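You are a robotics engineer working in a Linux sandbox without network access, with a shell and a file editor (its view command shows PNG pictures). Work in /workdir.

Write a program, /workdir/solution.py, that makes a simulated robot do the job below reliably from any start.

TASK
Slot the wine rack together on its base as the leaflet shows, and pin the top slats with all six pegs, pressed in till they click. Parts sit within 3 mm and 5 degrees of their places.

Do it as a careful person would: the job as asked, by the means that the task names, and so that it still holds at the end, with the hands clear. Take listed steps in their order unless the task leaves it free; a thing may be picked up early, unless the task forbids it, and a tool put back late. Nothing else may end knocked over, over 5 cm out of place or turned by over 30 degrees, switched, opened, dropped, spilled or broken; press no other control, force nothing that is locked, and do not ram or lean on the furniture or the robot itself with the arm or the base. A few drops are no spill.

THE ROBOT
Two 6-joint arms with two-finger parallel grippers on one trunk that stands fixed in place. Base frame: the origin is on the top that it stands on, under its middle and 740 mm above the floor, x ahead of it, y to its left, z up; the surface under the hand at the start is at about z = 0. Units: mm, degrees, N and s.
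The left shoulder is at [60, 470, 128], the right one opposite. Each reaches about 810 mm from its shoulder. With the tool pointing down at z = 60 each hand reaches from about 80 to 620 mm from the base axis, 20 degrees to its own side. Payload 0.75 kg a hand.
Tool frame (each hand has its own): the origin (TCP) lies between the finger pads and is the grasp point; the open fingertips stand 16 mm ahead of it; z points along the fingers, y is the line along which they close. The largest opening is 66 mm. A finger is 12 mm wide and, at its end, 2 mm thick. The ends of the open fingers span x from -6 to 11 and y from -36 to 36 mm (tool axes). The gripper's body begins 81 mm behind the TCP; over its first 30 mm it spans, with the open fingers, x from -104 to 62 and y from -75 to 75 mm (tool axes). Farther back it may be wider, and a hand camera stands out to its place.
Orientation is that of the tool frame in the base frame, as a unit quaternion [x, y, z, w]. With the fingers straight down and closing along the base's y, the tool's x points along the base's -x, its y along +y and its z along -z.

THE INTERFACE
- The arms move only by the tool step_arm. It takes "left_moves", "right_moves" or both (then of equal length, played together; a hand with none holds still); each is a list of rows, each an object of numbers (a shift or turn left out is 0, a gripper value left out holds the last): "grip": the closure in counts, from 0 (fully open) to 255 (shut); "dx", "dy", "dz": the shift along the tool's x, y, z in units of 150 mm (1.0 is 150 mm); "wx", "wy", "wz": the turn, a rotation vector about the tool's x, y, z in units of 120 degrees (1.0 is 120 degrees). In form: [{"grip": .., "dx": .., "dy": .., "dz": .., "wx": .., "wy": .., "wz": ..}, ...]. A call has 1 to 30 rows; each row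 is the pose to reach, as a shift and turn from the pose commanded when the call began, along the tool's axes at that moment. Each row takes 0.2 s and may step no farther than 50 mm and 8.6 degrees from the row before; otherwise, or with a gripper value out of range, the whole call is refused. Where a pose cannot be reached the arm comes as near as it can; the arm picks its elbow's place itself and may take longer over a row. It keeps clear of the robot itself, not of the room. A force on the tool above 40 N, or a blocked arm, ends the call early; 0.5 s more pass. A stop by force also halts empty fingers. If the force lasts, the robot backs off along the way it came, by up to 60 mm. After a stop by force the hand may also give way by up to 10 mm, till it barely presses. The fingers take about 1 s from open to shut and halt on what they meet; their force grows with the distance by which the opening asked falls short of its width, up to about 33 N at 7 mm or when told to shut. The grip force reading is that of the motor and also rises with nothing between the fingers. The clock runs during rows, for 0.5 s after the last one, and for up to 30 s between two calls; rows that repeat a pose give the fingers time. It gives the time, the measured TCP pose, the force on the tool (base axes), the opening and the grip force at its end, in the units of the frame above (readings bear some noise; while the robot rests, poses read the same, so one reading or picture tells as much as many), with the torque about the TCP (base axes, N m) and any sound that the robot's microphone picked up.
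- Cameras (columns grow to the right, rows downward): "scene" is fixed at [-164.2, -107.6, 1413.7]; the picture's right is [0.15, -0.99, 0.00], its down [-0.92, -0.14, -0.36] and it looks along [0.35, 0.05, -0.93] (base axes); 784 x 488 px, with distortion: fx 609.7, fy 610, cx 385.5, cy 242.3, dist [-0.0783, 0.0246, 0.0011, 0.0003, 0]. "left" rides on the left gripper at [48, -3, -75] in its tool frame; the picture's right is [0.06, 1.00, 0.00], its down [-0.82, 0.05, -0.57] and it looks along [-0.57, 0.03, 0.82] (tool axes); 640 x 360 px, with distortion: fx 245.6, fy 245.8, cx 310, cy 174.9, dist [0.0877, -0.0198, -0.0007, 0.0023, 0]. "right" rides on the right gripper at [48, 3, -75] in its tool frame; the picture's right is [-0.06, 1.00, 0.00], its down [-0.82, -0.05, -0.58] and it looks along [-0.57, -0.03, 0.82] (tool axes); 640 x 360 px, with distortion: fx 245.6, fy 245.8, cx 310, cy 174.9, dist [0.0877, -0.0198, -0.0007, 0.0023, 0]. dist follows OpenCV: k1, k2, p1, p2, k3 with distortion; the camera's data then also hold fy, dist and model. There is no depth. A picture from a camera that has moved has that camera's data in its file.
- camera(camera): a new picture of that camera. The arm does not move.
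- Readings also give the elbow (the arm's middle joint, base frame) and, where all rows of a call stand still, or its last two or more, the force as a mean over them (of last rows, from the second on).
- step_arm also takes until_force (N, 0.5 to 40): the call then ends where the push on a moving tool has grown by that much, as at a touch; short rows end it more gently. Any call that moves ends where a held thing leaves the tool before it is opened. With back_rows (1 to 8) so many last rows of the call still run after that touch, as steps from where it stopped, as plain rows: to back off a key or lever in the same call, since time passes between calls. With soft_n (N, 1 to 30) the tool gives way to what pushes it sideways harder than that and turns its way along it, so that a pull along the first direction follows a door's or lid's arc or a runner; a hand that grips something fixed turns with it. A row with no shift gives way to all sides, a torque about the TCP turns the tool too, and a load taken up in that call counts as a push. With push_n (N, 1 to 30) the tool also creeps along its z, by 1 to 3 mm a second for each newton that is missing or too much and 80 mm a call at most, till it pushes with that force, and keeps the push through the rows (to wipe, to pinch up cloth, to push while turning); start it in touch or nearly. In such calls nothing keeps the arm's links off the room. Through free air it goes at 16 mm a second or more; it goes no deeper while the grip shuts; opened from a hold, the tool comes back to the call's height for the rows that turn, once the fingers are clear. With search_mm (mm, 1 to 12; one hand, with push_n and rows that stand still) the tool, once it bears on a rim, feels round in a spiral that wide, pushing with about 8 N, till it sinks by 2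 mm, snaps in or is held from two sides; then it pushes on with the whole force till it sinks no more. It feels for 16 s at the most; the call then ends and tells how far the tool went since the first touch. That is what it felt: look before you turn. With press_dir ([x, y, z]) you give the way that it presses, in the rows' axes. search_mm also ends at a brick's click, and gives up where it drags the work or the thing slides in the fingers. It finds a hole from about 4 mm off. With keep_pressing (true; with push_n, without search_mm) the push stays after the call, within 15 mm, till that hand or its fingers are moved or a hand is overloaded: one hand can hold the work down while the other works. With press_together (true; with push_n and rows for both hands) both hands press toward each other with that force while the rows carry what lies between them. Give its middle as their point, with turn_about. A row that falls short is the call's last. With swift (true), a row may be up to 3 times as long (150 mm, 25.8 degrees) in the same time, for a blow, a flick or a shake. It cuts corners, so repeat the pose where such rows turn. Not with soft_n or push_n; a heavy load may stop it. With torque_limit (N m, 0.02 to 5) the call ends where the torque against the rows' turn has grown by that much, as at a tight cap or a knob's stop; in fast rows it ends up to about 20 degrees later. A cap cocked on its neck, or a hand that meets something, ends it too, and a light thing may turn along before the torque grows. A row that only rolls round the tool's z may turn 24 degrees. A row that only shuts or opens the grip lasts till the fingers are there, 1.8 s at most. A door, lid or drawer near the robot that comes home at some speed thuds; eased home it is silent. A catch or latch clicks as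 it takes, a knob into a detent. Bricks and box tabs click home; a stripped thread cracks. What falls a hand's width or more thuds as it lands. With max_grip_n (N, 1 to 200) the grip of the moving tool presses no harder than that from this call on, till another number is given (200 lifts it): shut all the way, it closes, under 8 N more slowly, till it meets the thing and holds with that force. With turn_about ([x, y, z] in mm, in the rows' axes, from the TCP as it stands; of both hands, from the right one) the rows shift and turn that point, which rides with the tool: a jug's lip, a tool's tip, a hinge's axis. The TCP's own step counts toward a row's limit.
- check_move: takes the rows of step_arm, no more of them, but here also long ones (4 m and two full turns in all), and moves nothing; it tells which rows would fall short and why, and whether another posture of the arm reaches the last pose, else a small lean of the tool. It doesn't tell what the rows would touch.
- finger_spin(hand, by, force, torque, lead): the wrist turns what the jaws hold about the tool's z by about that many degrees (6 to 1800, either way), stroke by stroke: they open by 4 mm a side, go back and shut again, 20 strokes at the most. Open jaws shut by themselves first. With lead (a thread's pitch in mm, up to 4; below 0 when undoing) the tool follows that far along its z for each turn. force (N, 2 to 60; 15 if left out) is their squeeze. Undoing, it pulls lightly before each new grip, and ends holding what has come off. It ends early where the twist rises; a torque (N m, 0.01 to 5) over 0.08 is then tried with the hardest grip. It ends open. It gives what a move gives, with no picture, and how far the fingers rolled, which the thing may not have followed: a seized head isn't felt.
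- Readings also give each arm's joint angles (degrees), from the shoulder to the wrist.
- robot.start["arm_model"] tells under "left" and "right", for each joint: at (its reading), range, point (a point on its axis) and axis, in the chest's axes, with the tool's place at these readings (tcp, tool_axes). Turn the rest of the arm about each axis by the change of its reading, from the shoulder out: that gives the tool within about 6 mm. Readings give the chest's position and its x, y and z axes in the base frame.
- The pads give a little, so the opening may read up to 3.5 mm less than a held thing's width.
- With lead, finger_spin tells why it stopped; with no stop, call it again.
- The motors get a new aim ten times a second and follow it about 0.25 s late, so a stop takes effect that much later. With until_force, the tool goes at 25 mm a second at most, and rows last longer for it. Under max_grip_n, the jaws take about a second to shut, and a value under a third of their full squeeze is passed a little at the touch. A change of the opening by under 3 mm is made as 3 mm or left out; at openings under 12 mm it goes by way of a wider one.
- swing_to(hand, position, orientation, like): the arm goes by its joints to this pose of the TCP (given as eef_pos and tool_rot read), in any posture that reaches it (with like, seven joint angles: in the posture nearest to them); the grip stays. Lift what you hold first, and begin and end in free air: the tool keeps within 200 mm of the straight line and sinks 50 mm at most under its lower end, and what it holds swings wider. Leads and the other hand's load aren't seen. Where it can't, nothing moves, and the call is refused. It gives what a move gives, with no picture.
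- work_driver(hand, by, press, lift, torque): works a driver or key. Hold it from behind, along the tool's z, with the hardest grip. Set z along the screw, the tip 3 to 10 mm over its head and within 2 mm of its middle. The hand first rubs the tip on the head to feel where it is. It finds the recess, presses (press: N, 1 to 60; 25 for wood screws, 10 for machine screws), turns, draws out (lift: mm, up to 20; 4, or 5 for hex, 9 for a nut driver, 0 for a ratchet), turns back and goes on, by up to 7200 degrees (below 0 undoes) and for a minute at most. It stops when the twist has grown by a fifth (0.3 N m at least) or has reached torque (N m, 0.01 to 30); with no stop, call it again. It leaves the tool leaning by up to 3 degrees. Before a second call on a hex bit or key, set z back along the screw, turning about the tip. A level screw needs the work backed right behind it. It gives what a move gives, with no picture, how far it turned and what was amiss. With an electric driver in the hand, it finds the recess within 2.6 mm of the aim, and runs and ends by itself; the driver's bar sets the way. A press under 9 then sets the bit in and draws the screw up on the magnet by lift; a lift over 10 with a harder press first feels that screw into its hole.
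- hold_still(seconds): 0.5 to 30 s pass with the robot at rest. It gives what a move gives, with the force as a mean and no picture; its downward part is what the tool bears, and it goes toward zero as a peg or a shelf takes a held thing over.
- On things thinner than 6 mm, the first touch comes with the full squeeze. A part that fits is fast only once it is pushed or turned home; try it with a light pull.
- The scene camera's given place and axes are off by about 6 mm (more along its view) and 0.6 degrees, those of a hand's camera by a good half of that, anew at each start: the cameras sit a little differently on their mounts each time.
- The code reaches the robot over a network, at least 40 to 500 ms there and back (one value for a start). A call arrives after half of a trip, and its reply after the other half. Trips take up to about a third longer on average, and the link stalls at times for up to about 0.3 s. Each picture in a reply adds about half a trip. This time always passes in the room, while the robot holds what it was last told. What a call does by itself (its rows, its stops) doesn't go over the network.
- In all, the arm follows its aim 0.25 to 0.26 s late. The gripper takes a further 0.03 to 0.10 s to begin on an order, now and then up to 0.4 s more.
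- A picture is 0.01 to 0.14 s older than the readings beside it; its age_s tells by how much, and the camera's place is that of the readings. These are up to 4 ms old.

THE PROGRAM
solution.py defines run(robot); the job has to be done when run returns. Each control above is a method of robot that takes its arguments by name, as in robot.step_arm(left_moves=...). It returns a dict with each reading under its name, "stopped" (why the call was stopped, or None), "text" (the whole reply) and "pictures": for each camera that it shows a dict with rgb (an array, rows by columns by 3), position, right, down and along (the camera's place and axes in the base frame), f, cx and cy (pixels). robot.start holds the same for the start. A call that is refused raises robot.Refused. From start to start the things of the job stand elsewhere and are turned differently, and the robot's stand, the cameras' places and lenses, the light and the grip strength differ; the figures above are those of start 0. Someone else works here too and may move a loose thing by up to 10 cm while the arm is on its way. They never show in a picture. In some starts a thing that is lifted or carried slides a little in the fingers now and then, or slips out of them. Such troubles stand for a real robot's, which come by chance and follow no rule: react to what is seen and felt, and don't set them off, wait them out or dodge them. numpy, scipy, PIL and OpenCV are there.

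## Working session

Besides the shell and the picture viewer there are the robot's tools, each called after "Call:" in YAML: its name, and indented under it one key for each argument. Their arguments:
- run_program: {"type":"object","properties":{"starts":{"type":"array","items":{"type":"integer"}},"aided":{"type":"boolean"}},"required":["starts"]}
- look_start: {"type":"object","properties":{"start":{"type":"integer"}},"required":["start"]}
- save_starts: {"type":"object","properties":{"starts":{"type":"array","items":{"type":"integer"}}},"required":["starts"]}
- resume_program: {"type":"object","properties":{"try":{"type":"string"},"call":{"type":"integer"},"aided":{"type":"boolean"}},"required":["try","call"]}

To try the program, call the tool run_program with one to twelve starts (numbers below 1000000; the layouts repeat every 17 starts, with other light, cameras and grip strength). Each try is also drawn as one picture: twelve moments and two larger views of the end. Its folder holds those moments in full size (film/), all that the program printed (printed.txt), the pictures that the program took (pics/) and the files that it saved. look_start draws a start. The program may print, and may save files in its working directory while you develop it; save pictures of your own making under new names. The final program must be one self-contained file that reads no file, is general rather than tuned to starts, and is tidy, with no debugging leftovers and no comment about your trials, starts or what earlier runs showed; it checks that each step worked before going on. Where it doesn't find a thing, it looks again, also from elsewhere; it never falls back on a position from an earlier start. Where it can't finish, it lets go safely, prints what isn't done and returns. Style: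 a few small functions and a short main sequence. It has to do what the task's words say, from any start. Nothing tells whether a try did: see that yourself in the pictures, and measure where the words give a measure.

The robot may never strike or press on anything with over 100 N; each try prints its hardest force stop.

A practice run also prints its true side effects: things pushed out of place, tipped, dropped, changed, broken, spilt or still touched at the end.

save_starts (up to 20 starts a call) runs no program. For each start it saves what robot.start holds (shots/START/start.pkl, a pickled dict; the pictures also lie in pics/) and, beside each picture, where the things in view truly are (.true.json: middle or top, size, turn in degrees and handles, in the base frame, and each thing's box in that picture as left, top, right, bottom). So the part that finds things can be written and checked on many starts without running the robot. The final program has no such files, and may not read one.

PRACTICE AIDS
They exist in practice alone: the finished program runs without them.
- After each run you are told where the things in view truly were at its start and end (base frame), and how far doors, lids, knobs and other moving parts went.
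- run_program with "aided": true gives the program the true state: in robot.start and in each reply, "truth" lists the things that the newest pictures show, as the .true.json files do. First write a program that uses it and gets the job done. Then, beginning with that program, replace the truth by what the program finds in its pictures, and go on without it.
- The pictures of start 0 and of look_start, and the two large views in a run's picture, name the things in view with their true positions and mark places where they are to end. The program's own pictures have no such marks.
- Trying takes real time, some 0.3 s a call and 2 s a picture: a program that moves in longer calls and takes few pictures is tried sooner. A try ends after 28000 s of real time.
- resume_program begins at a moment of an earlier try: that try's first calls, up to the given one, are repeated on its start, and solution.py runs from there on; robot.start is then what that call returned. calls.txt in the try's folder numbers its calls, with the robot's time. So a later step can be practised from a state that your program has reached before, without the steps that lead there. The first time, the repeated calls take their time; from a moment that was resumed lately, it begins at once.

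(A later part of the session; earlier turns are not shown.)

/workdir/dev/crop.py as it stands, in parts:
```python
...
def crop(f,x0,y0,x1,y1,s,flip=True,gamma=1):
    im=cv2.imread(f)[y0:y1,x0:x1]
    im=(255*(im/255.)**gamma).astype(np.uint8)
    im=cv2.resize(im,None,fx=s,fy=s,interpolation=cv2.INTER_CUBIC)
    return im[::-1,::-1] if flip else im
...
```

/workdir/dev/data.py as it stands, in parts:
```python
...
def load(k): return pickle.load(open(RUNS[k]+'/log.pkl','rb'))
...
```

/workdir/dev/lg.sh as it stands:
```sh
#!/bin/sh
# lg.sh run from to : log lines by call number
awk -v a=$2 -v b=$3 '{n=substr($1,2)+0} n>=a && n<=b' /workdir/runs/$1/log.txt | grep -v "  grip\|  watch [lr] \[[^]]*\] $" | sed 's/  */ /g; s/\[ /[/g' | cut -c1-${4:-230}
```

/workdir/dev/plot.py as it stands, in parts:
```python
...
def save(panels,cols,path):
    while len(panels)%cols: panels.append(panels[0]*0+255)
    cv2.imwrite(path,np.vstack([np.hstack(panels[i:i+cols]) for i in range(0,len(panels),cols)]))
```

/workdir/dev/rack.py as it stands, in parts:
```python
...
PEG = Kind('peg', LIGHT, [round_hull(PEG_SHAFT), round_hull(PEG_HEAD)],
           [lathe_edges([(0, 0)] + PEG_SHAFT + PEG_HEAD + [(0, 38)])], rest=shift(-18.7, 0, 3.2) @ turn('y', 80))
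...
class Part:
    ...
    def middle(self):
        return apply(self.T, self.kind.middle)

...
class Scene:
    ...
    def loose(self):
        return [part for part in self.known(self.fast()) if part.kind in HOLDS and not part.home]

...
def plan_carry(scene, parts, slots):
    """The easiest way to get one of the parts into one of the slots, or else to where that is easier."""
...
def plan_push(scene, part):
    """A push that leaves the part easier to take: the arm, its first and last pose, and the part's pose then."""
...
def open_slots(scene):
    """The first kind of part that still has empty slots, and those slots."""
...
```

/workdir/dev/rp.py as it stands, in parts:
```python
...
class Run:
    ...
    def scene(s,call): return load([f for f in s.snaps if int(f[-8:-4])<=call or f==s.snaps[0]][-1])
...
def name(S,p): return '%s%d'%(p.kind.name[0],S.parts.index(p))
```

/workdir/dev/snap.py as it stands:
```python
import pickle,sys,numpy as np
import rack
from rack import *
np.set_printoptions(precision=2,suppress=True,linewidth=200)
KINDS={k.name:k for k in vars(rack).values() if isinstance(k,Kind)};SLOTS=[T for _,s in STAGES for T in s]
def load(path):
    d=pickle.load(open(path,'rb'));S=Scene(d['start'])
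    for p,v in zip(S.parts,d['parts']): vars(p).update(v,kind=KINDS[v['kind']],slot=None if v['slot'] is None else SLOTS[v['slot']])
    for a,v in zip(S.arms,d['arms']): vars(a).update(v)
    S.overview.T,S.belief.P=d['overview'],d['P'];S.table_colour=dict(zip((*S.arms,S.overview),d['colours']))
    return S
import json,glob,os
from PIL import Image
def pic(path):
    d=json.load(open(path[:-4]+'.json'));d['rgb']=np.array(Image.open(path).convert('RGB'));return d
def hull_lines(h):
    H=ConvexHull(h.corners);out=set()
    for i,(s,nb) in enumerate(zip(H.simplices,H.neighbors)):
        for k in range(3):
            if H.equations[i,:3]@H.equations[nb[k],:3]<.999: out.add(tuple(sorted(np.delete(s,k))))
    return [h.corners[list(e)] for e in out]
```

```bash
cd /workdir; sh dev/lg.sh 035_start104 878 912 260 | grep -v "^  \|^ File" | head -40; ls runs/035_start104/snap | tail -3;  ls runs/035_start109/snap | tail -3; cat src/d_vision.py
```

```text
[878 1608s] look l:0.80 | p15 [-0.5 -0.3 0.9] 0.65/35
[878 1608s] pressed True
[878 1608s] CARRY right p17 [491.1 -35. 6.5] -> [400.3 -46.9 250. ] slot cost 2.9 lean 30/50 at [-6.4 -0. 42.1] cpu 215
[879 1612s] travel l [271. 438.7 313.1] err [1.4 -0.6 2.7]
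[881 1617s] travel r [499. -75.9 61.7] err [0.4 -1. -0.1]
[883 1617s] look r:0.79 s:0.71 | 
[884 1619s] straight r d [-4. 19.7 -44.3] err [-0.1 -0.3 1. ] [-0.2 0.2 -0.1] F [-4.2 -3.3 0.8] CONTACT
[886 1623s] straight r d [0. 0. 55.] err [0.3 -0.2 -1.3] [-0.1 -0.1 0.1] F [-0.7 -0.6 -2.6] 
[887 1627s] DROP at [494.2 -50.9 246.8]
[888 1628s] TEXT ['heard: thud']
[889 1629s] PRINT Trying again, as the peg is not in the hand
[889 1629s] RECOVER
[891 1631s] straight r d [0. 0. 0.] err [-0.1 -0.4 -1.9] [0.1 0. -0. ] F [0.7 1.9 0.1] CONTACT
[893 1634s] straight r d [-6.4 -32.4 32.5] err [-0.4 0.7 -0.7] [-0.1 0. 0.2] F [5.3 4.1 0.9] 
[895 1638s] travel r [270.4 -444. 311.2] err [0.9 1. 1.3]
[899 1640s] look s:0.70 l:0.76 r:0.74 | 
[904 1647s] find p17[467 61]
[904 1647s] CARRY right p16 [557. -213.4 6.5] -> [400.6 -46.7 250. ] slot cost 4.6 lean 10/70 at [-10.1 0. 32.8] cpu 217
[905 1652s] travel l [267.5 438.1 310.7] err [-2.3 -1.1 0.3]
[908 1659s] travel r [572.2 -224.4 59.6] err [-1. -2.1 -8.7]
[910 1659s] look r:0.82 s:0.71 | r9 [0.2 0.2 0. ] 0.44/25
[911 1661s] Traceback (most recent call last):
0866.pkl
0878.pkl
0904.pkl
0877.pkl
0895.pkl
0928.pkl
# ---------------------------------------------------------------- seeing

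def lookup(image, pixels):
    flat = pixels.reshape(-1, pixels.shape[-2], 2).astype(np.float32)
    found = cv2.remap(image, flat, None, cv2.INTER_LINEAR, borderMode=cv2.BORDER_REPLICATE)
    return found.reshape(pixels.shape[:-1] + image.shape[2:])


def ramp(value, low, high):
    return np.clip((value - low) / (high - low), 0, 1)


def hidden(eye, points, solids, margin=0.0):
    """Tells which points lie behind any of the posed solids."""
    out, along = np.zeros(len(points), bool), 0.02 + 0.96 * np.linspace(0, 1, 12) ** 1.5
    for solid, T in solids:
        into = inverse(T @ solid.T)
        p = apply(into, points)
        ray = apply(into, eye) - p + 1e-9
        a, b = (solid.low - margin - p) / ray, (solid.high + margin - p) / ray
        near, far = np.minimum(a, b), np.maximum(a, b)
        enter = np.maximum(np.maximum(near[:, 0], near[:, 1]), np.maximum(near[:, 2], 0))
        leave = np.minimum(np.minimum(far[:, 0], far[:, 1]), np.minimum(far[:, 2], 1))
        i = np.flatnonzero((leave > enter) & ~out)
        if len(i):
            t = enter[i, None] + (leave - enter)[i, None] * along
            out[i] = solid.distance(p[i, None] + t[..., None] * ray[i, None]).min(1) < margin - 0.1
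    return out


class Part:
    DOUBT = np.zeros(6)

    def __init__(self, kind):
        self.kind, self.T, self.slot, self.home = kind, None, None, False
        self.last_seen, self.plainness, self.failed_holds = None, 1.0, []

    def lose(self):
        self.last_seen, self.T, self.slot, self.home = copy.copy(self), None, None, False

    def fallen(self):
        return self.kind is not PEG and self.T[2, 2] < 0.7

    def solids(self):
        return [(solid, self.T) for solid in self.kind.solids]

    def middle(self):
        return apply(self.T, self.kind.middle)

    def nudge(self, step):
        self.T = self.T @ twist(step)


class Sight:
    """A picture with its camera model."""
    DOUBT = np.array([0.3, 0.3, 0.3, 0.06, 0.06, 0.06])

    def __init__(self, owner, picture, arms):
        self.owner, self.q = owner, owner.posture_at(picture)
        self.postures = [(arm, arm.q, arm.width) for arm in arms]
        self.focal = np.array([picture['f'], picture['fy']], np.float32)
        self.centre = np.array([picture['cx'], picture['cy']], np.float32)
        self.distortion = [float(k) for k in picture['dist'][:4]]
        self.image = cv2.GaussianBlur(picture['rgb'].astype(np.float32), (0, 0), 0.6)
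        self.size, self.wobble = np.array(self.image.shape[1::-1]), np.eye(4)
        self.refresh()

    def nudge(self, step):
        self.wobble = self.wobble @ twist(step)
        self.refresh()

    def refresh(self):
        T, self.leverage = self.owner.camera(self.q)
        self.T = T @ self.wobble

    def pixels(self, local):
        depth = np.maximum(local[..., 2], 1)
        x, y = local[..., 0] / depth, local[..., 1] / depth
        k1, k2, p1, p2 = self.distortion
        r = np.minimum(x * x + y * y, 2.6)
        a, xy = 1 + r * (k1 + k2 * r), 2 * x * y
        return np.stack([x * a + p1 * xy + p2 * (r + 2 * x * x),
                         y * a + p2 * xy + p1 * (r + 2 * y * y)], -1) * self.focal + self.centre

    def project(self, points):
        return self.pixels(apply(inverse(self.T).astype(points.dtype), points))

    def shows(self, pixels, border=3):
        u, v = pixels[..., 0], pixels[..., 1]
        return (u > border) & (v > border) & (u < self.size[0] - 1 - border) & (v < self.size[1] - 1 - border)

    def table_colours(self):
        x, y = combinations(np.arange(150, 550, 10.0), np.arange(-550, 551, 10.0))
        pixels = self.project(np.c_[x, y, 0 * x])
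        colours = lookup(self.image, pixels)[self.shows(pixels)]
        return colours[(colours[:, 1] > 70) & (colours[:, 1] < 220)]

    def classify(self, table):
        """Maps how much each pixel looks like light wood, dark wood and bare table."""
        smooth = cv2.GaussianBlur(self.image, (0, 0), 0.7)
        red, green, blue = cv2.split(cv2.log((smooth + 10) / (table + 10).astype(np.float32)))
        redness, yellowness = red - green, green - blue
        glare, sheen, gloom = ramp(smooth[..., 0], 225, 245), ramp(green, -0.5, 0), 1 - ramp(green, -0.7, -0.3)
        light = ramp(yellowness - 0.5 * np.maximum(redness, 0) + 0.05 * glare - 0.06 * gloom, 0.07, 0.15)
        dark = ramp(redness + 0.045 * sheen, 0.05, 0.11) * ramp(redness - yellowness, 0.02, 0.08 - 0.02 * sheen)
        dark *= 1 - light
        rest, burnt = 1 - light - dark, 0.5 * ramp(smooth[..., 1], 245, 253)  # burnt out, it may be wood or table
        self.classes = cv2.merge([light + rest * burnt, dark, rest * (1 - burnt) * ramp(green, -0.9, -0.65)])

    def trace(self, parts, others=()):
        """For each part, the edge samples that this camera can see."""
        self.refresh()
        facing = [self.facing_edges(part) for part in parts]
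        points = np.vstack([apply(p.T, E[:, :3] + 0.4 * unit(E[:, 6:9] + E[:, 9:12])) for p, E in zip(parts, facing)])
        eye = self.T[:3, 3]
        clear = ~hidden(eye, points, self.robot_solids(), 1.5)
        clear[clear] = ~hidden(eye, points[clear], [s for part in [*parts, *others] for s in part.solids()])
        groups = np.split(clear, np.cumsum([len(E) for E in facing])[:-1])
        return [Trace(self, part, E[keep]) for part, E, keep in zip(parts, facing, groups) if keep.sum() > 3]

    def robot_solids(self):
        solids = [solid for arm, q, opening in self.postures for solid in arm.solids(q, opening)]
        return [(hull, T) for hull, T in solids if hull.distance(apply(inverse(T), self.T[:3, 3])) > 4]

    def silhouette(self, points):
        """A mask of the pixels that a convex thing covers."""
        local, mask = apply(inverse(self.T), points), np.zeros(self.image.shape[:2], np.uint8)
        if (local[:, 2] > 10).any():
            outline = cv2.convexHull(np.round(self.pixels(local[local[:, 2] > 10])).astype(np.int32))
            cv2.polylines(cv2.fillConvexPoly(mask, outline, 1), [outline], True, 1, 4)
        return mask > 0

    def facing_edges(self, part):
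        E, A = part.kind.edges, inverse(self.T) @ part.T
        view = unit(inverse(A)[:3, 3] - E[:, :3])
        one, other = (view * E[:, 6:9]).sum(1), (view * E[:, 9:12]).sum(1)
        outline = (one > 0) != (other > 0)
        crease = ((E[:, 6:9] * E[:, 9:12]).sum(1) < 0.8) & (np.minimum(one, other) > 0.1)
        local = apply(A, E[:, :3])
        return np.c_[E, outline][(outline | crease) & (local[:, 2] > 20) & self.shows(self.pixels(local))]


class Trace:
    """The visible edges of one part in one picture."""

    def __init__(self, sight, part, edges):
        self.sight, self.part, self.edges = sight, part, edges
        self.outline, self.across, self.matched = edges[:, 13], np.abs(edges[:, 3]) < 0.7, 0 * edges[:, 0]
        self.place()

    def place(self):
        E, pixels = self.edges, self.sight.pixels
        self.A = inverse(self.sight.T) @ self.part.T
        self.local, R = apply(self.A, E[:, :3]), self.A[:3, :3].T
        self.at = pixels(self.local)
        along = pixels(self.local + 0.5 * E[:, 3:6] @ R) - self.at
        outward = pixels(self.local + 0.2 * (E[:, 6:9] + E[:, 9:12]) @ R) - self.at
        normal = unit(along)[:, ::-1] * [1, -1]
        self.normal = normal * np.where((outward * normal).sum(1) < 0, -1, 1)[:, None]
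        self.weight = np.minimum(norm(along) * E[:, 12] / 2, 1.5)

    def evidence(self, moves, reach):
        """How well the edges would lie on the picture after each of these moves in the camera's axes."""
        pick = slice(None, None, 1 + len(self.edges) * len(moves) // 40000)
        moves = moves.astype(np.float32)
        at = self.sight.pixels(self.local[pick].astype(np.float32) @ np.swapaxes(moves[:, :3, :3], 1, 2)
                               + moves[:, None, :3, 3])
        step = (reach * self.normal[pick]).astype(np.float32)
        anything, colour = np.ones(3, 'f'), np.eye(3, dtype='f')[self.part.kind.colour]
        change = np.abs(lookup(self.sight.image, at - step) - lookup(self.sight.image, at + step)) @ anything
        inner, outer = (lookup(self.sight.classes, at + k * step) for k in (-1, 1))
        edge = outer @ anything * change / (change + 60) + outer @ (anything - colour) * self.outline[pick]
        score = inner @ colour * edge - 0.3 * inner @ (anything - colour)
        return (score * self.sight.shows(at, 0)) @ self.weight[pick] * pick.step

    def match(self, spread):
        """Distances to the nearest fitting edges in the picture, and how clear those are."""
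        reach = int(np.ceil(2.5 * spread)) + 3
        steps = np.arange(-reach, reach + 1)
        normal = self.normal[:, None]
        line, beside = self.at[:, None] + steps[:, None] * normal, 1.2 * normal[..., ::-1] * [-1, 1]
        colours = sum(lookup(self.sight.image, line + k * beside) for k in (-1, 0, 1)) / 3
        slope = norm(colours[:, 2:] - colours[:, :-2])
        contrast = (slope / ((colours[:, 2:] + colours[:, :-2]).sum(2) / 4 + 40))[:, 1:-1] ** 2
        inside = lookup(self.sight.classes, line[:, 2:-2] - 2 * normal)[..., self.part.kind.colour]
        peak = (slope[:, 1:-1] >= slope[:, :-2]) & (slope[:, 1:-1] > slope[:, 2:])
        clarity = contrast / (contrast + 0.01) * (0.15 + 0.85 * inside) * peak
        best = (clarity * np.exp(-0.5 * (steps[2:-2] / (spread + 0.5)) ** 2)).argmax(1)
        row = np.arange(len(best))
        a, m, c = slope[row, best], slope[row, best + 1], slope[row, best + 2]
        fine = np.clip(0.5 * (a - c) / np.minimum(a - 2 * m + c, -1e-6), -0.5, 0.5)
        return steps[2:-2][best] + fine, clarity[row, best]

    def equations(self, spread):
        """Normal equations for a small twist of the part in its own axes."""
        self.place()
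        error, clarity = self.match(spread)
        weight = self.weight * clarity / (1 + (error / (0.6 * spread)) ** 2)
        self.matched = self.weight * (np.abs(error) < 1) * ramp(clarity, 0.05, 0.3)
        moved = self.sight.pixels(self.local + 0.1 * self.A[:3, :3].T[:, None])
        slope = 10 * ((moved - self.at) * self.normal).sum(2).T
        J = np.c_[slope, np.radians(np.cross(self.edges[:, :3], slope))]
        return J.T * weight @ J, J.T @ (weight * error)


def best_step(score, covariance, reaches, samples):
    """Searches the likely steps for the one that scores best, at ever finer scales."""
    best = centre = np.zeros(len(covariance))
    for reach in reaches:
        steps = RANDOM.multivariate_normal(centre, covariance, samples, method='eigh', check_valid='ignore')
        steps[:2] = best, centre
        elite = steps[np.argsort(-score(steps, reach))[:samples // 16]]
        best, centre = elite[0], elite[:len(elite) // 2].mean(0)
        covariance = 0.8 * (elite - centre).T @ (elite - centre) / len(elite) + 0.1 * covariance
    return best


class Belief:
    """A Kalman filter over the cameras' true geometry and the poses of all parts."""

    def __init__(self, things):
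        ends = np.cumsum([len(thing.DOUBT) for thing in things])
        self.slots = {thing: np.arange(end - len(thing.DOUBT), end) for thing, end in zip(things, ends)}
        self.P, self.strayed = np.zeros((ends[-1], ends[-1])), np.zeros(ends[-1])
        for thing in things:
            self.forget(thing, np.diag(thing.DOUBT ** 2))

    def covariance(self, thing):
        return self.P[np.ix_(self.slots[thing], self.slots[thing])]

    def forget(self, thing, covariance):
        i = self.slots[thing]
        self.P[i], self.P[:, i], self.strayed[i] = 0, 0, 0
        self.P[np.ix_(i, i)] = covariance + 1e-5 * np.eye(len(i))

    def push(self, thing, step):
        thing.nudge(step)
        self.strayed = self.strayed.copy()
        self.strayed[self.slots[thing]] += step

    def loosen(self, parts, doubt, frame):
        """Allows for the parts having moved together by about doubt, in the axes of frame."""
        G = np.zeros((len(self.P), 6))
        for part in parts:
            G[self.slots[part]] = carry_over(inverse(frame) @ part.T) * doubt
        self.P = self.P + G @ G.T

    def update(self, traces, spreads, keep=True):
        """Fits everything to the traced edges; with keep, the filter also grows surer."""
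        sights = list(dict.fromkeys(trace.sight for trace in traces))
        known = len(self.P)
        slots = {**self.slots, **{s: known + 6 * k + np.arange(6) for k, s in enumerate(sights)}}
        prior = np.diag(np.r_[np.zeros(known), np.tile(Sight.DOUBT ** -2, len(sights))])
        prior[:known, :known] = np.linalg.inv(self.P)
        total = np.r_[self.strayed, np.ravel([untwist(s.wobble) for s in sights])]
        for spread in spreads:
            H, b = prior.copy(), -prior @ total
            for trace in traces:
                h, g = trace.equations(spread)
                back = -carry_over(trace.A)
                J = np.c_[np.eye(6), back, back @ trace.sight.leverage] / spread
                i = np.r_[slots[trace.part], slots[trace.sight], slots[trace.sight.owner]]
                H[np.ix_(i, i)] += J.T @ h @ J
                b[i] += J.T @ g / spread
            step = np.linalg.solve(H, b)
            total += step
            for thing, i in slots.items():
                if getattr(thing, 'T', True) is not None:
                    thing.nudge(step[i])
        self.strayed = total[:known] * (not keep)
        if keep:
            P = np.linalg.inv(H)[:known, :known]
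            self.P = (P + P.T) / 2


def agreement(traces, parts=None):
    """The share of the traced edges, or of these parts', that was found in the pictures, and their amount."""
    traces = [trace for trace in traces if parts is None or trace.part in parts]
    amount = sum(trace.weight.sum() for trace in traces)
    return sum(trace.matched.sum() for trace in traces) / (amount + 1e-9), amount


def likeness(traces, parts=None):
    """Like agreement, but the edges across a part, which alone show a shift along it, have to fit as well."""
    share, amount = agreement(traces, parts)
    found, sought = 5 + sum(np.array([trace.matched, trace.weight]) @ trace.across
                            for trace in traces if parts is None or trace.part in parts) + np.zeros(2)
    return min(share, 1.25 * found / sought), amount
```

```bash
cd /workdir/dev; cat > t71.py <<'E'
from rp import *
R=Run('035_start104')
for r in R.data[-5:]:
    a=r['arms'][1];print(r['n'],r['control'],'q',a['q'],'c',a['c'],a['F'])
S=R.scene(904);print(S.arms[1].offset)
import glob
lo=[]
for d in glob.glob('/workdir/runs/03[245]_start*/data.pkl'):
    D=pickle.load(open(d,'rb'))
    q=np.array([[a['q'][2],a['c'][2]] for r in D for a in r['arms']]);k=np.nanargmin(q[:,1]);lo.append((d[14:26],q[k].round(1),(q[:,1]<25).sum()))
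for l in sorted(lo,key=lambda l:l[1][1])[:14]: print(l)
E
python3 t71.py; tail -3 ../runs/035_start104/calls.txt
```

```text
905 step_arm q [ 44.6   0.1 111.1   0.8  33.9  -3. ] c [ 44.4  -0.2 110.8   0.6  33.8  -2.9] [-0.6, 0.2, 2.1]
906 step_arm q [ 44.5   0.1 111.1   0.6  33.9  -3. ] c [ 44.4  -0.2 110.8   0.6  33.8  -2.9] [-0.6, -1.2, 0.5]
907 step_arm q [ 26.7  39.8  43.1   7.7  90.2 -70.5] c [ 26.6  40.   41.3   7.9  91.  -70.5] [-7.6, -3.3, -3.4]
908 step_arm q [  23.    62.2   19.9    9.1  103.8 -129.1] c [  22.9   60.8   19.3    9.2  103.7 -129.1] [5.3, 3.9, -0.3]
911 step_arm q [23.2  nan  nan  nan  nan  nan] c [  23.4   62.    16.1    8.8  105.3 -128.7] [0.3, -0.3, 1.5]
[ 0.2 -0.5 -0.1 -0.8  1.3  2.3]
('032_start89/', array([16.8, 14.6]), np.int64(19))
('032_start83/', array([17.7, 15.2]), np.int64(12))
('032_start87/', array([22. , 15.2]), np.int64(6))
('035_start104', array([ nan, 16.1]), np.int64(2))
('035_start102', array([18.7, 17.9]), np.int64(2))
('035_start103', array([19.5, 19.5]), np.int64(10))
('034_start101', array([84.5, 19.9]), np.int64(3))
('034_start98/', array([22., 20.]), np.int64(17))
('034_start91/', array([21.1, 20.2]), np.int64(5))
('034_start95/', array([24.4, 20.5]), np.int64(10))
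('032_start80/', array([24.6, 20.6]), np.int64(1))
('035_start111', array([21.3, 20.6]), np.int64(12))
('034_start93/', array([23.5, 21.2]), np.int64(9))
('034_start100', array([21.1, 21.6]), np.int64(7))
909 1659.5 s camera
910 1659.6 s camera
911 1660.9 s step_arm
```

```bash
cd /workdir/dev; cat > t72.py <<'E'
from rp import *
import resource,faulthandler
resource.setrlimit(resource.RLIMIT_AS,(2500e6.__int__(),)*2)
faulthandler.dump_traceback_later(100,exit=True)
R=type('R',(),{})()
S=load('/workdir/runs/035_start109/snap/0928.pkl')
for p in S.parts:
    if p.kind is PEG: print(name(S,p),p.middle(),p.T[:3,2],p.home,p.slot is not None)
for p in S.parts:
    if p.kind is PEG and p.slot is not None: p.home=True
kind,slots=open_slots(S);parts=[p for p in S.loose() if p.kind is kind]
t=time.time();plan=plan_carry(S,parts,slots);print(plan and vars(plan),time.time()-t)
if not plan: print(plan_push(S,parts[0]))
E
python3 t72.py; sh lg.sh 035_start109 750 765 200; grep -n "p19" ../runs/035_start109/log.txt | tail -5 | cut -c1-200
```

```text
p14 [318.9 131.7 247. ] [-0.  -0.1  1. ] False True
p15 [320.3 -80.6 238.8] [-0. -0.  1.] True True
p16 [376.2 -79.9 239.2] [-0. -0.  1.] True True
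p17 [374.5 131.4 238.1] [-0.  0.  1.] True True
p18 [432.2 -78.4 239.4] [-0. -0.  1.] True True
p19 [ 167.8 -406.     6.6] [-0.1  1.   0.2] False False
None 0.44150829315185547
[750 1343s] find p19[168 -406]
[750 1343s] CARRY right p18 [125.8 -67.9 6.6] -> [508.7 -327.2 6.5] relay cost 8.5 lean 5/5 at [-9.4 0. 30.1] cpu 121
[751 1352s] travel l [274.8 441. 312. ] err [-0.4 -2.6 0.4]
[753 1358s] travel r [120.2 -68.3 67.5] err [0.4 0. -0.2]
[755 1358s] look r:0.80 s:0.76 | 
[756 1360s] straight r d [-3.4 -0.2 -49.2] err [-0.1 0.2 0.3] [-0.1 0.1 0.2] F [0.3 0.6 2.4] CONTACT
[758 1364s] straight r d [0. 0. 55.] err [-0.4 -0.1 -2. ] [0.2 0.3 -0.2] F [1.1 0.5 -2.6] 
[760 1370s] travel r [508.4 -336.1 73.1] err [-1.2 1.3 0.9]
[761 1372s] straight r d [1.2 -1.3 -48.9] err [1. -0.8 1.4] [0.2 0.2 0. ] F [1.9 -1.2 2.2] 
[762 1374s] straight r d [-1. 0.8 -8.4] err [-0.8 0.7 -0.6] [0. -0.3 0. ] F [-0.8 0. 2.6] CONTACT
[763 1375s] straight r d [0. 0. 0.] err [-0. -0.1 -0. ] [0. -0. 0.] F [1.7 0.1 0.8] CONTACT
[765 1378s] straight r d [-0.4 3.2 49.9] err [-1.6 0.1 -2. ] [-0.1 -0.3 -0.1] F [0.8 0.1 -3.7] 
598:[720 1269s] find p19?
605:[728 1287s] find p19?
612:[736 1306s] find p19?
619:[743 1324s] find p19?
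626:[750 1343s] find p19[ 168 -406]Traceback (most recent call last):
  File "/workdir/dev/t72.py", line 13, in <module>
    if not plan: print(plan_push(S,parts[0]))
                       ~~~~~~~~~^^^^^^^^^^^^
  File "/workdir/dev/rack.py", line 1609, in plan_push
    costs = [rate_holds(arm, kind, goals[free], scene.room(arm, solids), HOLDS[kind].suit(part.T)) for arm in scene.arms]
             ~~~~~~~~~~^^^^^^^^^^^^^^^^^^^^^^^^^^^^^^^^^^^^^^^^^^^^^^^^^^^^^^^^^^^^^^^^^^^^^^^^^^^
  File "/workdir/dev/rack.py", line 1383, in rate_holds
    costs[:, chosen] = rate(arm, poses[:, None] @ holds.tools[chosen], holds.openings[chosen], room)
                       ~~~~^^^^^^^^^^^^^^^^^^^^^^^^^^^^^^^^^^^^^^^^^^^^^^^^^^^^^^^^^^^^^^^^^^^^^^^^^
  File "/workdir/dev/rack.py", line 1374, in rate
    gap = (room.gaps(bodies(arm, q, opening), 8.0) * allowed(q, opening)).reshape(4, -1).min(0)
           ~~~~~~~~~^^^^^^^^^^^^^^^^^^^^^^^^^^^^^^
  File "/workdir/dev/rack.py", line 1181, in gaps
    exact = self.solids[k].distance(points @ np.swapaxes(A[:, :3, :3], 1, 2) + A[:, None, :3, 3])
  File "/workdir/dev/rack.py", line 100, in distance
    return (points @ self.planes[:, :3].T + self.planes[:, 3]).max(-1)
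            ~~~~~~~~~~~~~~~~~~~~~~~~~~~~~~^~~~~~~~~~~~~~~~~~~
numpy._core._exceptions._ArrayMemoryError: Unable to allocate 865. MiB for an array with shape (61827, 131, 14) and data type float64
```

```bash
cd /workdir; for s in 103 105 106 111 113; do echo == $s; awk '/DROP/{d=NR} {l[NR]=$0} END{for(i=d;i<=NR;i++) print l[i]}' runs/035_start$s/log.txt | grep "DROP\|find\|MISSING\|watch\|thud\|LOST" | sed 's/  */ /g' | cut -c1-90 | awk '/watch/{printf "%s%s %s %s %s%s ", $4,$5,$6,$7,$8,$9;next} {print}' | head -19; done
```

```text
== 103
[649 1115s] DROP at [399.4 292. 247.5]
[650 1116s] TEXT ['heard: thud']
l[314.2 393.1 158.4]  r[343.5 -50.9 196.7]  [666 1134s] find p15?
l[247.3 390.2 230.7]  r[345. 80.9 310.4]  [674 1152s] find p15?
l[342.5 360.4 158. ] r[333.5 -43.9 197.9]  [682 1170s] find p15?
l[262.6 376.7 231. ] r[243.7 14. 302.3]  [689 1186s] find p15?
l[296. 400.9 156.5]  r[322.7 -61.6 200.9]  [696 1204s] find p15?
l[184.2 229.4 375.3]  r[238.4 -28. 306.5]  [703 1219s] find p15?
l[415.2 339.4 155. ] r[352.3 -61.5 199.2]  [710 1236s] find p15?
l[ 248.2 -145.5 155.4] r[ 393. -338.1 160.] [718 1256s] find p15?
l[466.3 313.1 199.2]  r[ 409.7 -140.8 158.7] [726 1274s] find p15?
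l[183.2 91. 156.7]  r[ 282.8 -119.4 155.4] [733 1291s] find p15?
l[276.9 570.9 181.1]  r[ 278.7 -443.1 313.5]NONE [739 1305s] find p15?
l[ 210.7 -198.5 200.1] r[ 405. -551.7 156.2] [746 1323s] find p15?
[746 1323s] MISSING ['p15']
r[299.5 187.1 304.7]  r[345.8 134. 299.3]  r[315.2 -29.9 257.3]  r[361.7 -39.1 264.7]  r[373.4 -25.8 283.4]  r[392.7 -44.1 263.5]  r[304.9 191.6 298.5]  r[289.7 130.4 297.6]  l[339.5 340.5 155.8]  r[219.8 31.7 198.1]  [961 1701s] find p15?
l[247.5 372.4 231.5]  r[304.1 -13.1 327.8]  [969 1722s] find p15?
l[295.8 399.2 156.6]  r[ 279.1 -443. 311.3]NONE [976 1738s] find p15?
l[267.1 323.7 261.4]  r[417.5 3.1 302.7]  [982 1748s] find p15?
== 105
[696 1283s] DROP at [ 420.7 -211.6 198.1]
[697 1284s] TEXT ['heard: thud']
l[223.3 4.7 261.3]  r[ 382.1 -389.2 153.9] [714 1305s] find p14?
l[280. -84.8 289.4]  r[ 375.6 -362.8 167.1] [722 1325s] find p14?
l[514. 145.8 198.4]  r[ 472.4 -301.9 152.5] [730 1346s] find p14?
l[240.9 -79.4 279.8]  r[ 369.4 -375.8 202.4] [737 1363s] find p14?
l[527.1 122.4 198.1]  r[ 306.5 -286.6 153.5] [744 1380s] find p14?
l[194.6 123.3 344.2]  r[ 280.2 -182.1 341.5] [751 1396s] find p14?
l[249.7 343.7 159.6]  r[209.8 -25.7 196.5]  [758 1412s] find p14?
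l[ 238.6 -118.8 201.3] r[ 392.2 -386. 152.8] [766 1430s] find p14?
l[448.8 168.9 155.8]  r[ 504.5 -186.9 151.9] [774 1449s] find p14?
l[163.8 89.3 159.1]  r[ 206.7 -127.1 154.2] [781 1466s] find p14?
l[426.6 570.3 158.2]  r[ 280.6 -446.3 311.3]NONE [787 1482s] find p14?
l[ 215.5 -153.5 199.4] r[ 208.1 -542.5 153.9] [794 1497s] find p14?
[794 1497s] MISSING ['p14']
l[316.5 -97.6 296.3]  l[390.5 -23.6 297.9]  l[413.3 -64.7 296.8]  l[414.6 -5.7 298.2]  r[297.7 18.1 294.8]  r[290.3 0.2 289.9]  l[453.4 -56.5 296.3]  l[468.7 7.9 296.9]  r[363.6 28.3 295.7]  r[340.7 -15.3 318.2]  l[274.7 440.1 312.3] NONE r[ 347.9 -287.5 153.3] [1042 1939s] find p14?
l[ 316. -128.1 288.1] r[ 355.8 -392.4 201.8] [1049 1954s] find p14?
l[242. -57.8 262.5]  r[ 420.4 -358.3 153.2] [1057 1974s] find p14?
l[ 285.8 -107.7 288.6] r[ 391.9 -357.2 167.8] [1065 1995s] find p14?
== 106
[734 1241s] DROP at [ 530. -173.6 230.4]
[735 1242s] TEXT ['heard: thud']
l[438.5 187.7 130.5]  r[ 385.3 -234.8 157.8] [751 1262s] find p16?
l[446.6 15.2 299. ] r[ 453.5 -312.3 221.6] [758 1276s] find p16?
l[543.5 136.2 198.5]  r[ 395.4 -297.3 158.6] [765 1291s] find p16?
l[449.1 -1.1 297.5]  r[ 402.6 -311.8 221.9] [772 1307s] find p16?
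l[516.6 166.9 199. ] r[ 392.1 -248. 157.5] [779 1323s] find p16?
l[226.9 115.7 346. ] r[ 311.2 -167.2 309.1] [786 1339s] find p16?
l[417.7 314.3 158.3]  r[209.9 37.5 310.8]  [793 1357s] find p16?
l[261. -79.9 341.7]  r[ 383.3 -385. 157.] [801 1380s] find p16?
l[523.1 175.2 156.1]  r[ 491.5 -182.3 156.] [809 1400s] find p16?
l[147.5 102.7 160.9]  r[ 145.2 -114. 158.1] [816 1418s] find p16?
l[365. 537.2 159.5]  r[ 267.2 -442.5 309.9]NONE [822 1433s] find p16?
l[274.4 437.4 311.5] NONE r[ 206.9 -560. 157.] [827 1442s] find p16?
[827 1442s] MISSING ['p16']
l[355.2 159.5 283.7]  r[312.6 3.5 319.9]  r[371.2 46.9 294.7]  r[368.9 0.4 321. ] l[447.9 192.5 131.1]  r[ 414.9 -225.4 157.] [947 1666s] find p16?
l[556. 64.6 201.4]  r[ 361.7 -256.1 221.3] [954 1682s] find p16?
l[462.5 180.5 131.6]  r[ 383.7 -260.3 158.4] [961 1698s] find p16?
l[424.2 -8.9 298.2]  r[ 416.1 -320.4 222.5] [968 1714s] find p16?
== 111
[505 838s] DROP at [217.4 -38.4 307.3]
[506 839s] TEXT ['heard: thud']
l[176.4 133.9 204.6]  r[ 287.3 -154.6 156.8] [522 860s] find p16?
l[286.9 86.8 294. ] r[ 347.4 -213.6 223.] [529 876s] find p16?
l[166.8 76.4 160.8]  r[ 297.7 -149.4 156.2] [536 893s] find p16?
l[271.9 89.1 293.8]  r[ 318.9 -174.8 221.6] [543 911s] find p16?
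l[166.6 107.5 160.3]  r[ 287.1 -162.3 154.] [550 929s] find p16?
l[191.5 179.8 378.1]  r[269.8 -93. 308.2]  [557 947s] find p16?
l[303.2 353.6 161.1]  r[191.7 -29.1 198.1]  [564 962s] find p16?
l[193.3 68.1 201.1]  r[ 317.7 -344.3 156.5] [571 978s] find p16?
l[572.8 152.1 213. ] r[ 456. -162.3 156.] [579 998s] find p16?
l[158.6 144.3 159.8]  r[ 247.6 -135.5 154.2] [587 1017s] find p16?
l[312.4 577.5 187.3]  r[ 274.1 -444.1 311.] [593 1031s] find p16?
l[ 208.2 -182.9 198.4] r[ 366.3 -573.7 155.5] [600 1047s] find p16?
[600 1047s] MISSING ['p16']
l[382.3 24.7 296.6]  l[382. 33.4 303.2]  l[447. 26.9 289.7]  l[454.5 39.4 288.6]  r[366. 120.7 294.8]  r[307.8 72.5 297.5]  r[409.4 117.7 296.4]  r[360.6 72.3 298.1]  l[169. 70.6 159.9]  r[ 286.7 -193.2 156.6] [848 1461s] find p16?
l[264.8 90.9 295.2]  r[ 301.1 -160.2 257.7] [855 1477s] find p16?
l[171.2 111.5 160.5]  r[ 272.3 -150.3 156.] [862 1494s] find p16?
l[301. 79.7 293.8]  r[ 342.7 -185. 222.9] [869 1512s] find p16?
== 113
[736 1378s] DROP at [472.9 -72.9 210.1]
[737 1379s] TEXT ['heard: thud']
l[542.6 144.2 152.6]  r[ 395.6 -167.2 152.9] [753 1400s] find p14?
l[536.7 108.7 207.9]  r[ 332.8 -153. 236.5] [760 1415s] find p14?
l[550.7 125.2 205.2]  r[ 454.2 -231.8 152.] [768 1434s] find p14?
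l[507. 73.3 238.6]  r[ 349.3 -144.2 208.2] [776 1454s] find p14?
l[528. 75.5 204.4]  r[ 439.2 -242.5 152.] [784 1474s] find p14?
l[174.9 111. 373.2]  r[ 290.3 -110.1 307.4] [792 1494s] find p14?
l[264.3 371.3 155.5]  r[ 270.3 -440.7 311.] [798 1506s] find p14?
l[277.4 442.2 310.5] NONE r[ 274.4 -348.7 152.3] [803 1514s] find p14?
l[565.7 128. 205.9]  r[ 457.6 -156.7 152.3] [810 1530s] find p14?
l[143.6 153.5 155.3]  r[ 210.2 -121. 151.8] [818 1551s] find p14?
l[336.1 502.1 155.4]  r[ 270.2 -439.5 311.3]NONE [825 1571s] find p14?
l[277.6 441.6 311.6] NONE r[ 396.4 -604. 152.1] [831 1588s] find p14?
[831 1588s] MISSING ['p14']
l[334.4 3.8 295.4]  l[309.1 74.6 295.5]  l[348.4 3.4 297.8]  l[333.1 61.8 297.9]  l[313.7 230.7 282.2]  r[236.5 79.9 294.5]  l[535.4 124.9 154.4]  r[ 354.3 -170.7 152.6] [971 1823s] find p14?
l[455.8 99.1 291. ] r[ 393.9 -246.9 207.6] [979 1842s] find p14?
l[524.4 149. 196.2]  r[ 405.8 -193.3 153.2] [987 1861s] find p14?
l[526.2 83.6 205.7]  r[ 455.1 -208.6 206.5] [995 1881s] find p14?
```

```bash
cd /workdir; cat dev/pm.py; cat dev/lost.py; cat dev/t55.py; python3 - <<'E'
from PIL import Image
ims=[Image.open('/workdir/runs/035_start%d/film.png'%s).crop((0,600,1280,1000)) for s in (105,106)]
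o=Image.new('RGB',(1280,800));[o.paste(i,(0,400*k)) for k,i in enumerate(ims)];o.save('/tmp/p.png')
E
```

```text
import sys
sys.path.insert(0,'/workdir/dev')
from rp import *
R=Run(sys.argv[1]);ims=[]
for n in map(int,sys.argv[2:]):
    k=min(R.pics,key=lambda c:abs(c-n));im=cv2.imread(R.pics[k]);im=cv2.resize(im,(640,int(im.shape[0]*640/im.shape[1])))
    im=cv2.copyMakeBorder(im,0,400-im.shape[0],0,0,0);cv2.putText(im,'%d %s'%(k,R.pics[k].split('_')[-1]),(5,20),0,.7,(0,255,255),2);ims.append(im)
while len(ims)%2: ims.append(ims[0]*0)
cv2.imwrite('/tmp/p.png',np.vstack([np.hstack(ims[i:i+2]) for i in range(0,len(ims),2)]))
"""Hard cases of lost parts: run, part index, first call, last call, where it was lost"""
from rp import *
import rack
CASES=[('027_start1',11,410,476,(216,203,274)),('027_start2',4,262,334,(384,-146,188)),('027_start2',5,342,422,None),('027_start3',7,112,183,(366,101,191)),
('027_start5',12,546,619,None),('027_start7',7,249,318,(329,147,235)),('027_start7',2,415,484,None),('027_start8',8,68,143,(446,240,174)),('027_start8',2,235,322,(310,-26,175)),
('032_start86',7,148,218,None),('022_start52',7,122,193,None),('027_start4',2,251,274,(314,38,180)),('027_start5',9,281,297,(440,348,240)),('027_start5',12,488,515,(401,203,318)),
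('032_start78',2,354,365,None),('032_start85',10,51,61,None),('027_start0',4,213,222,(480,4,187)),('027_start0',5,401,410,(296,102,261)),('027_start4',9,152,161,None),('027_start9',3,322,331,(400,-157,212))]
def case(i):
    run,k,a,b,at=CASES[i];r=Run(run)
    later=[f for f in r.snaps if int(f[-8:-4])>=b];S=load(later[0]) if later and int(later[0][-8:-4])<=b+2 else r.scene(b)
    p=S.parts[k];d=pickle.load(open((later or r.snaps)[0 if later else -1],'rb'))['parts'][k]
    old=r.scene(a-1).parts[k].T
    p.T=d['seen'] if d.get('seen') is not None else old if old is not None else shift(300,0,200)
    if at is not None: p.T=shift(*(np.array(at)-p.middle()))@p.T
    p.lose()
    for q in S.missing():
        if q is not p: S.parts.remove(q)
    for arm in S.arms: arm.load=None
    all_=r.sights(S,a,b)
    return S,p,[s for s in all_ if s.owner is S.overview],[s for s in all_ if s.owner is not S.overview]
if __name__=='__main__':
    rows=[]
    for i in map(int,sys.argv[1:]):
        S,p,ov,hs=case(i);c=np.r_[p.last_seen.middle()[:2],30];print(i,CASES[i][:2],p.kind.name,p.last_seen.middle(),[s.n for s in ov[:2]],[s.n for s in hs])
        ims=[]
        for s,r,k in [(ov[min(1,len(ov)-1)],80,2)]+[(s,160,1) for s in hs[2:7]]:
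            im=draw(s,[],k);u=np.clip(s.project(c),r,s.size-r);ims.append(cv2.getRectSubPix(im,(320,320),tuple(u*k)))
        ims+=[ims[0]*0]*(6-len(ims));cv2.putText(ims[0],'%d %s'%(i,p.kind.name),(3,14),0,.5,(0,0,255));rows.append(np.hstack(ims))
    cv2.imwrite('/tmp/p.png',np.vstack(rows))
"""find on the lost cases: t55.py tag [cases]"""
from lost import *
def one(i):
    S,p,ov,hs=case(i);out=[];best=None;all_=ov+hs
    for n in (6,8,12):
        if n>len(hs): break
        t=time.process_time();ss=[ov[min(n//2-1,len(ov)-1)]]+hs[4:n];st=remember(S.belief,S.overview,*S.arms,*S.parts,*all_)
        S.follow(ss[-2:]);m=[name(S,q) for q in S.missing() if q is not p];S.find(ss);out+=[str(m)+"->"+str([name(S,q) for q in S.missing() if q is not p])]*bool(m)
        if p.T is None: out.append('%d: none %.0fs'%(n-2,time.process_time()-t))
        else:
            tr=S.traces(ss,[p]);[x.equations(1) for x in tr];l=likeness(tr)
            out.append('%d: %s z%s %.2f/%d %.0fs'%(n-2,p.middle().round().astype(int),(p.T[2,:3]*10).round().astype(int),*l,time.process_time()-t))
            ims=[]
            for t_ in sorted(tr,key=lambda t:-t.weight.sum())[:3]:
                s=t_.sight;r=int(np.clip(np.ptp(t_.at,axis=0).max()*.6,60,175));im=draw(s,[t_],2);u=np.clip((t_.at.min(0)+t_.at.max(0))/2,r,s.size-r)
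                ims.append(cv2.resize(cv2.getRectSubPix(im,(4*r,4*r),tuple(u*2)),(240,240),interpolation=cv2.INTER_AREA))
            ims+=[np.zeros((240,240,3),np.uint8)]*(3-len(ims));best=np.hstack(ims);cv2.putText(best,'%d n=%d'%(i,n-2),(3,14),0,.5,(0,0,255))
        restore(st)
    return '%2d %s %s | %s'%(i,p.kind.name[:4],p.last_seen.middle().round().astype(int),' | '.join(out)),np.zeros((240,720,3),np.uint8) if best is None else best
if __name__=='__main__':
    from multiprocessing import Pool
    ims=[]
    with Pool(2,maxtasksperchild=1) as P:
        for r,im in P.imap(one,[int(a) for a in sys.argv[1:]] or range(len(CASES))): print(r,flush=True);ims.append(im)
    ims+=[ims[0]*0]*(len(ims)%2)
    cv2.imwrite('/tmp/p.png',np.vstack([np.hstack(ims[i:i+2]) for i in range(0,len(ims),2)]))
```

View /tmp/p.png

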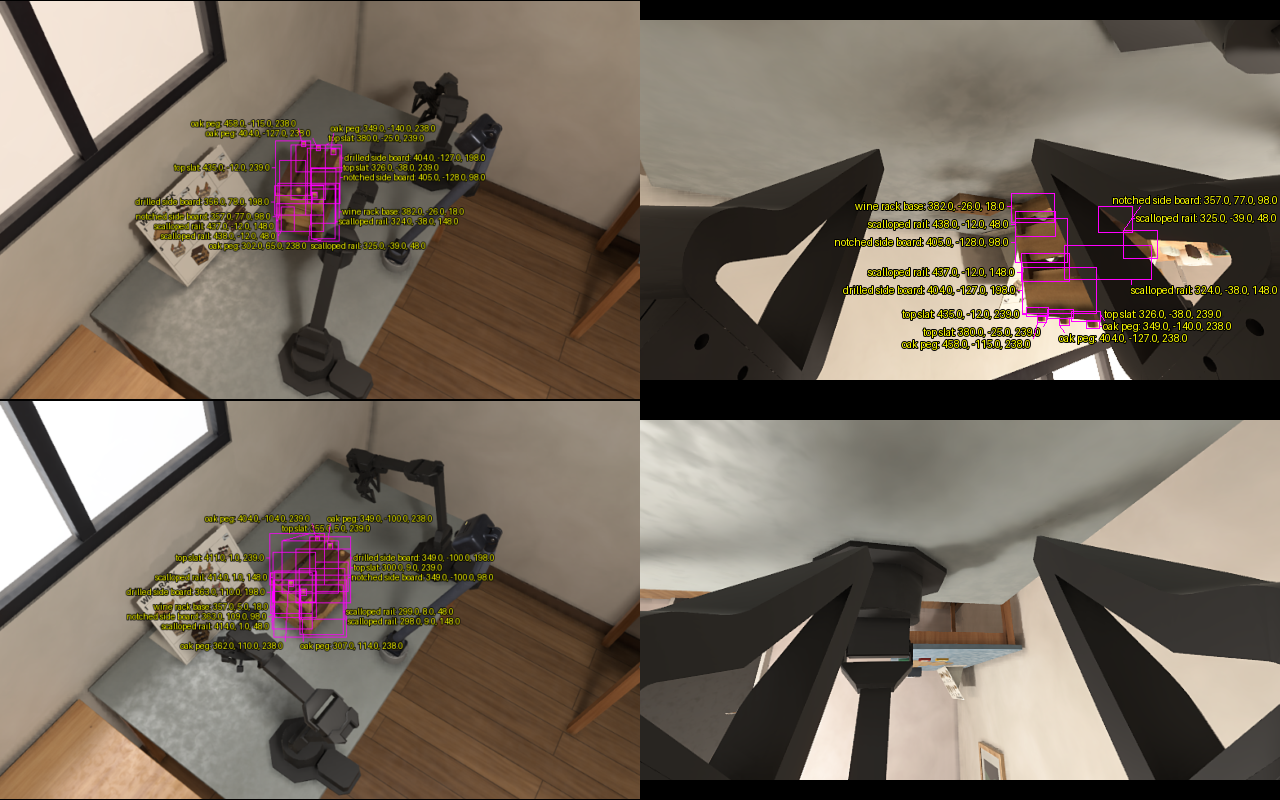

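```bash
cd /workdir/dev; python3 - <<'E'
from rp import *
ims=[]
for run,calls in (('035_start105',(714,722,730,774)),('035_start106',(751,758,764,808)),('035_start113',(752,753,767,809))):
    R=Run(run)
    for n in calls:
        k=min(R.pics,key=lambda c:abs(c-n));im=cv2.imread(R.pics[k]);cv2.putText(im,'%s %d %s'%(run[-3:],k,R.pics[k].split('_')[-1]),(5,20),0,.6,(0,255,255),2);ims.append(im[:360,:640])
cv2.imwrite('/tmp/p.png',np.vstack([np.hstack(ims[i:i+3]) for i in range(0,12,3)]))
E
```

```text
(no output)
```

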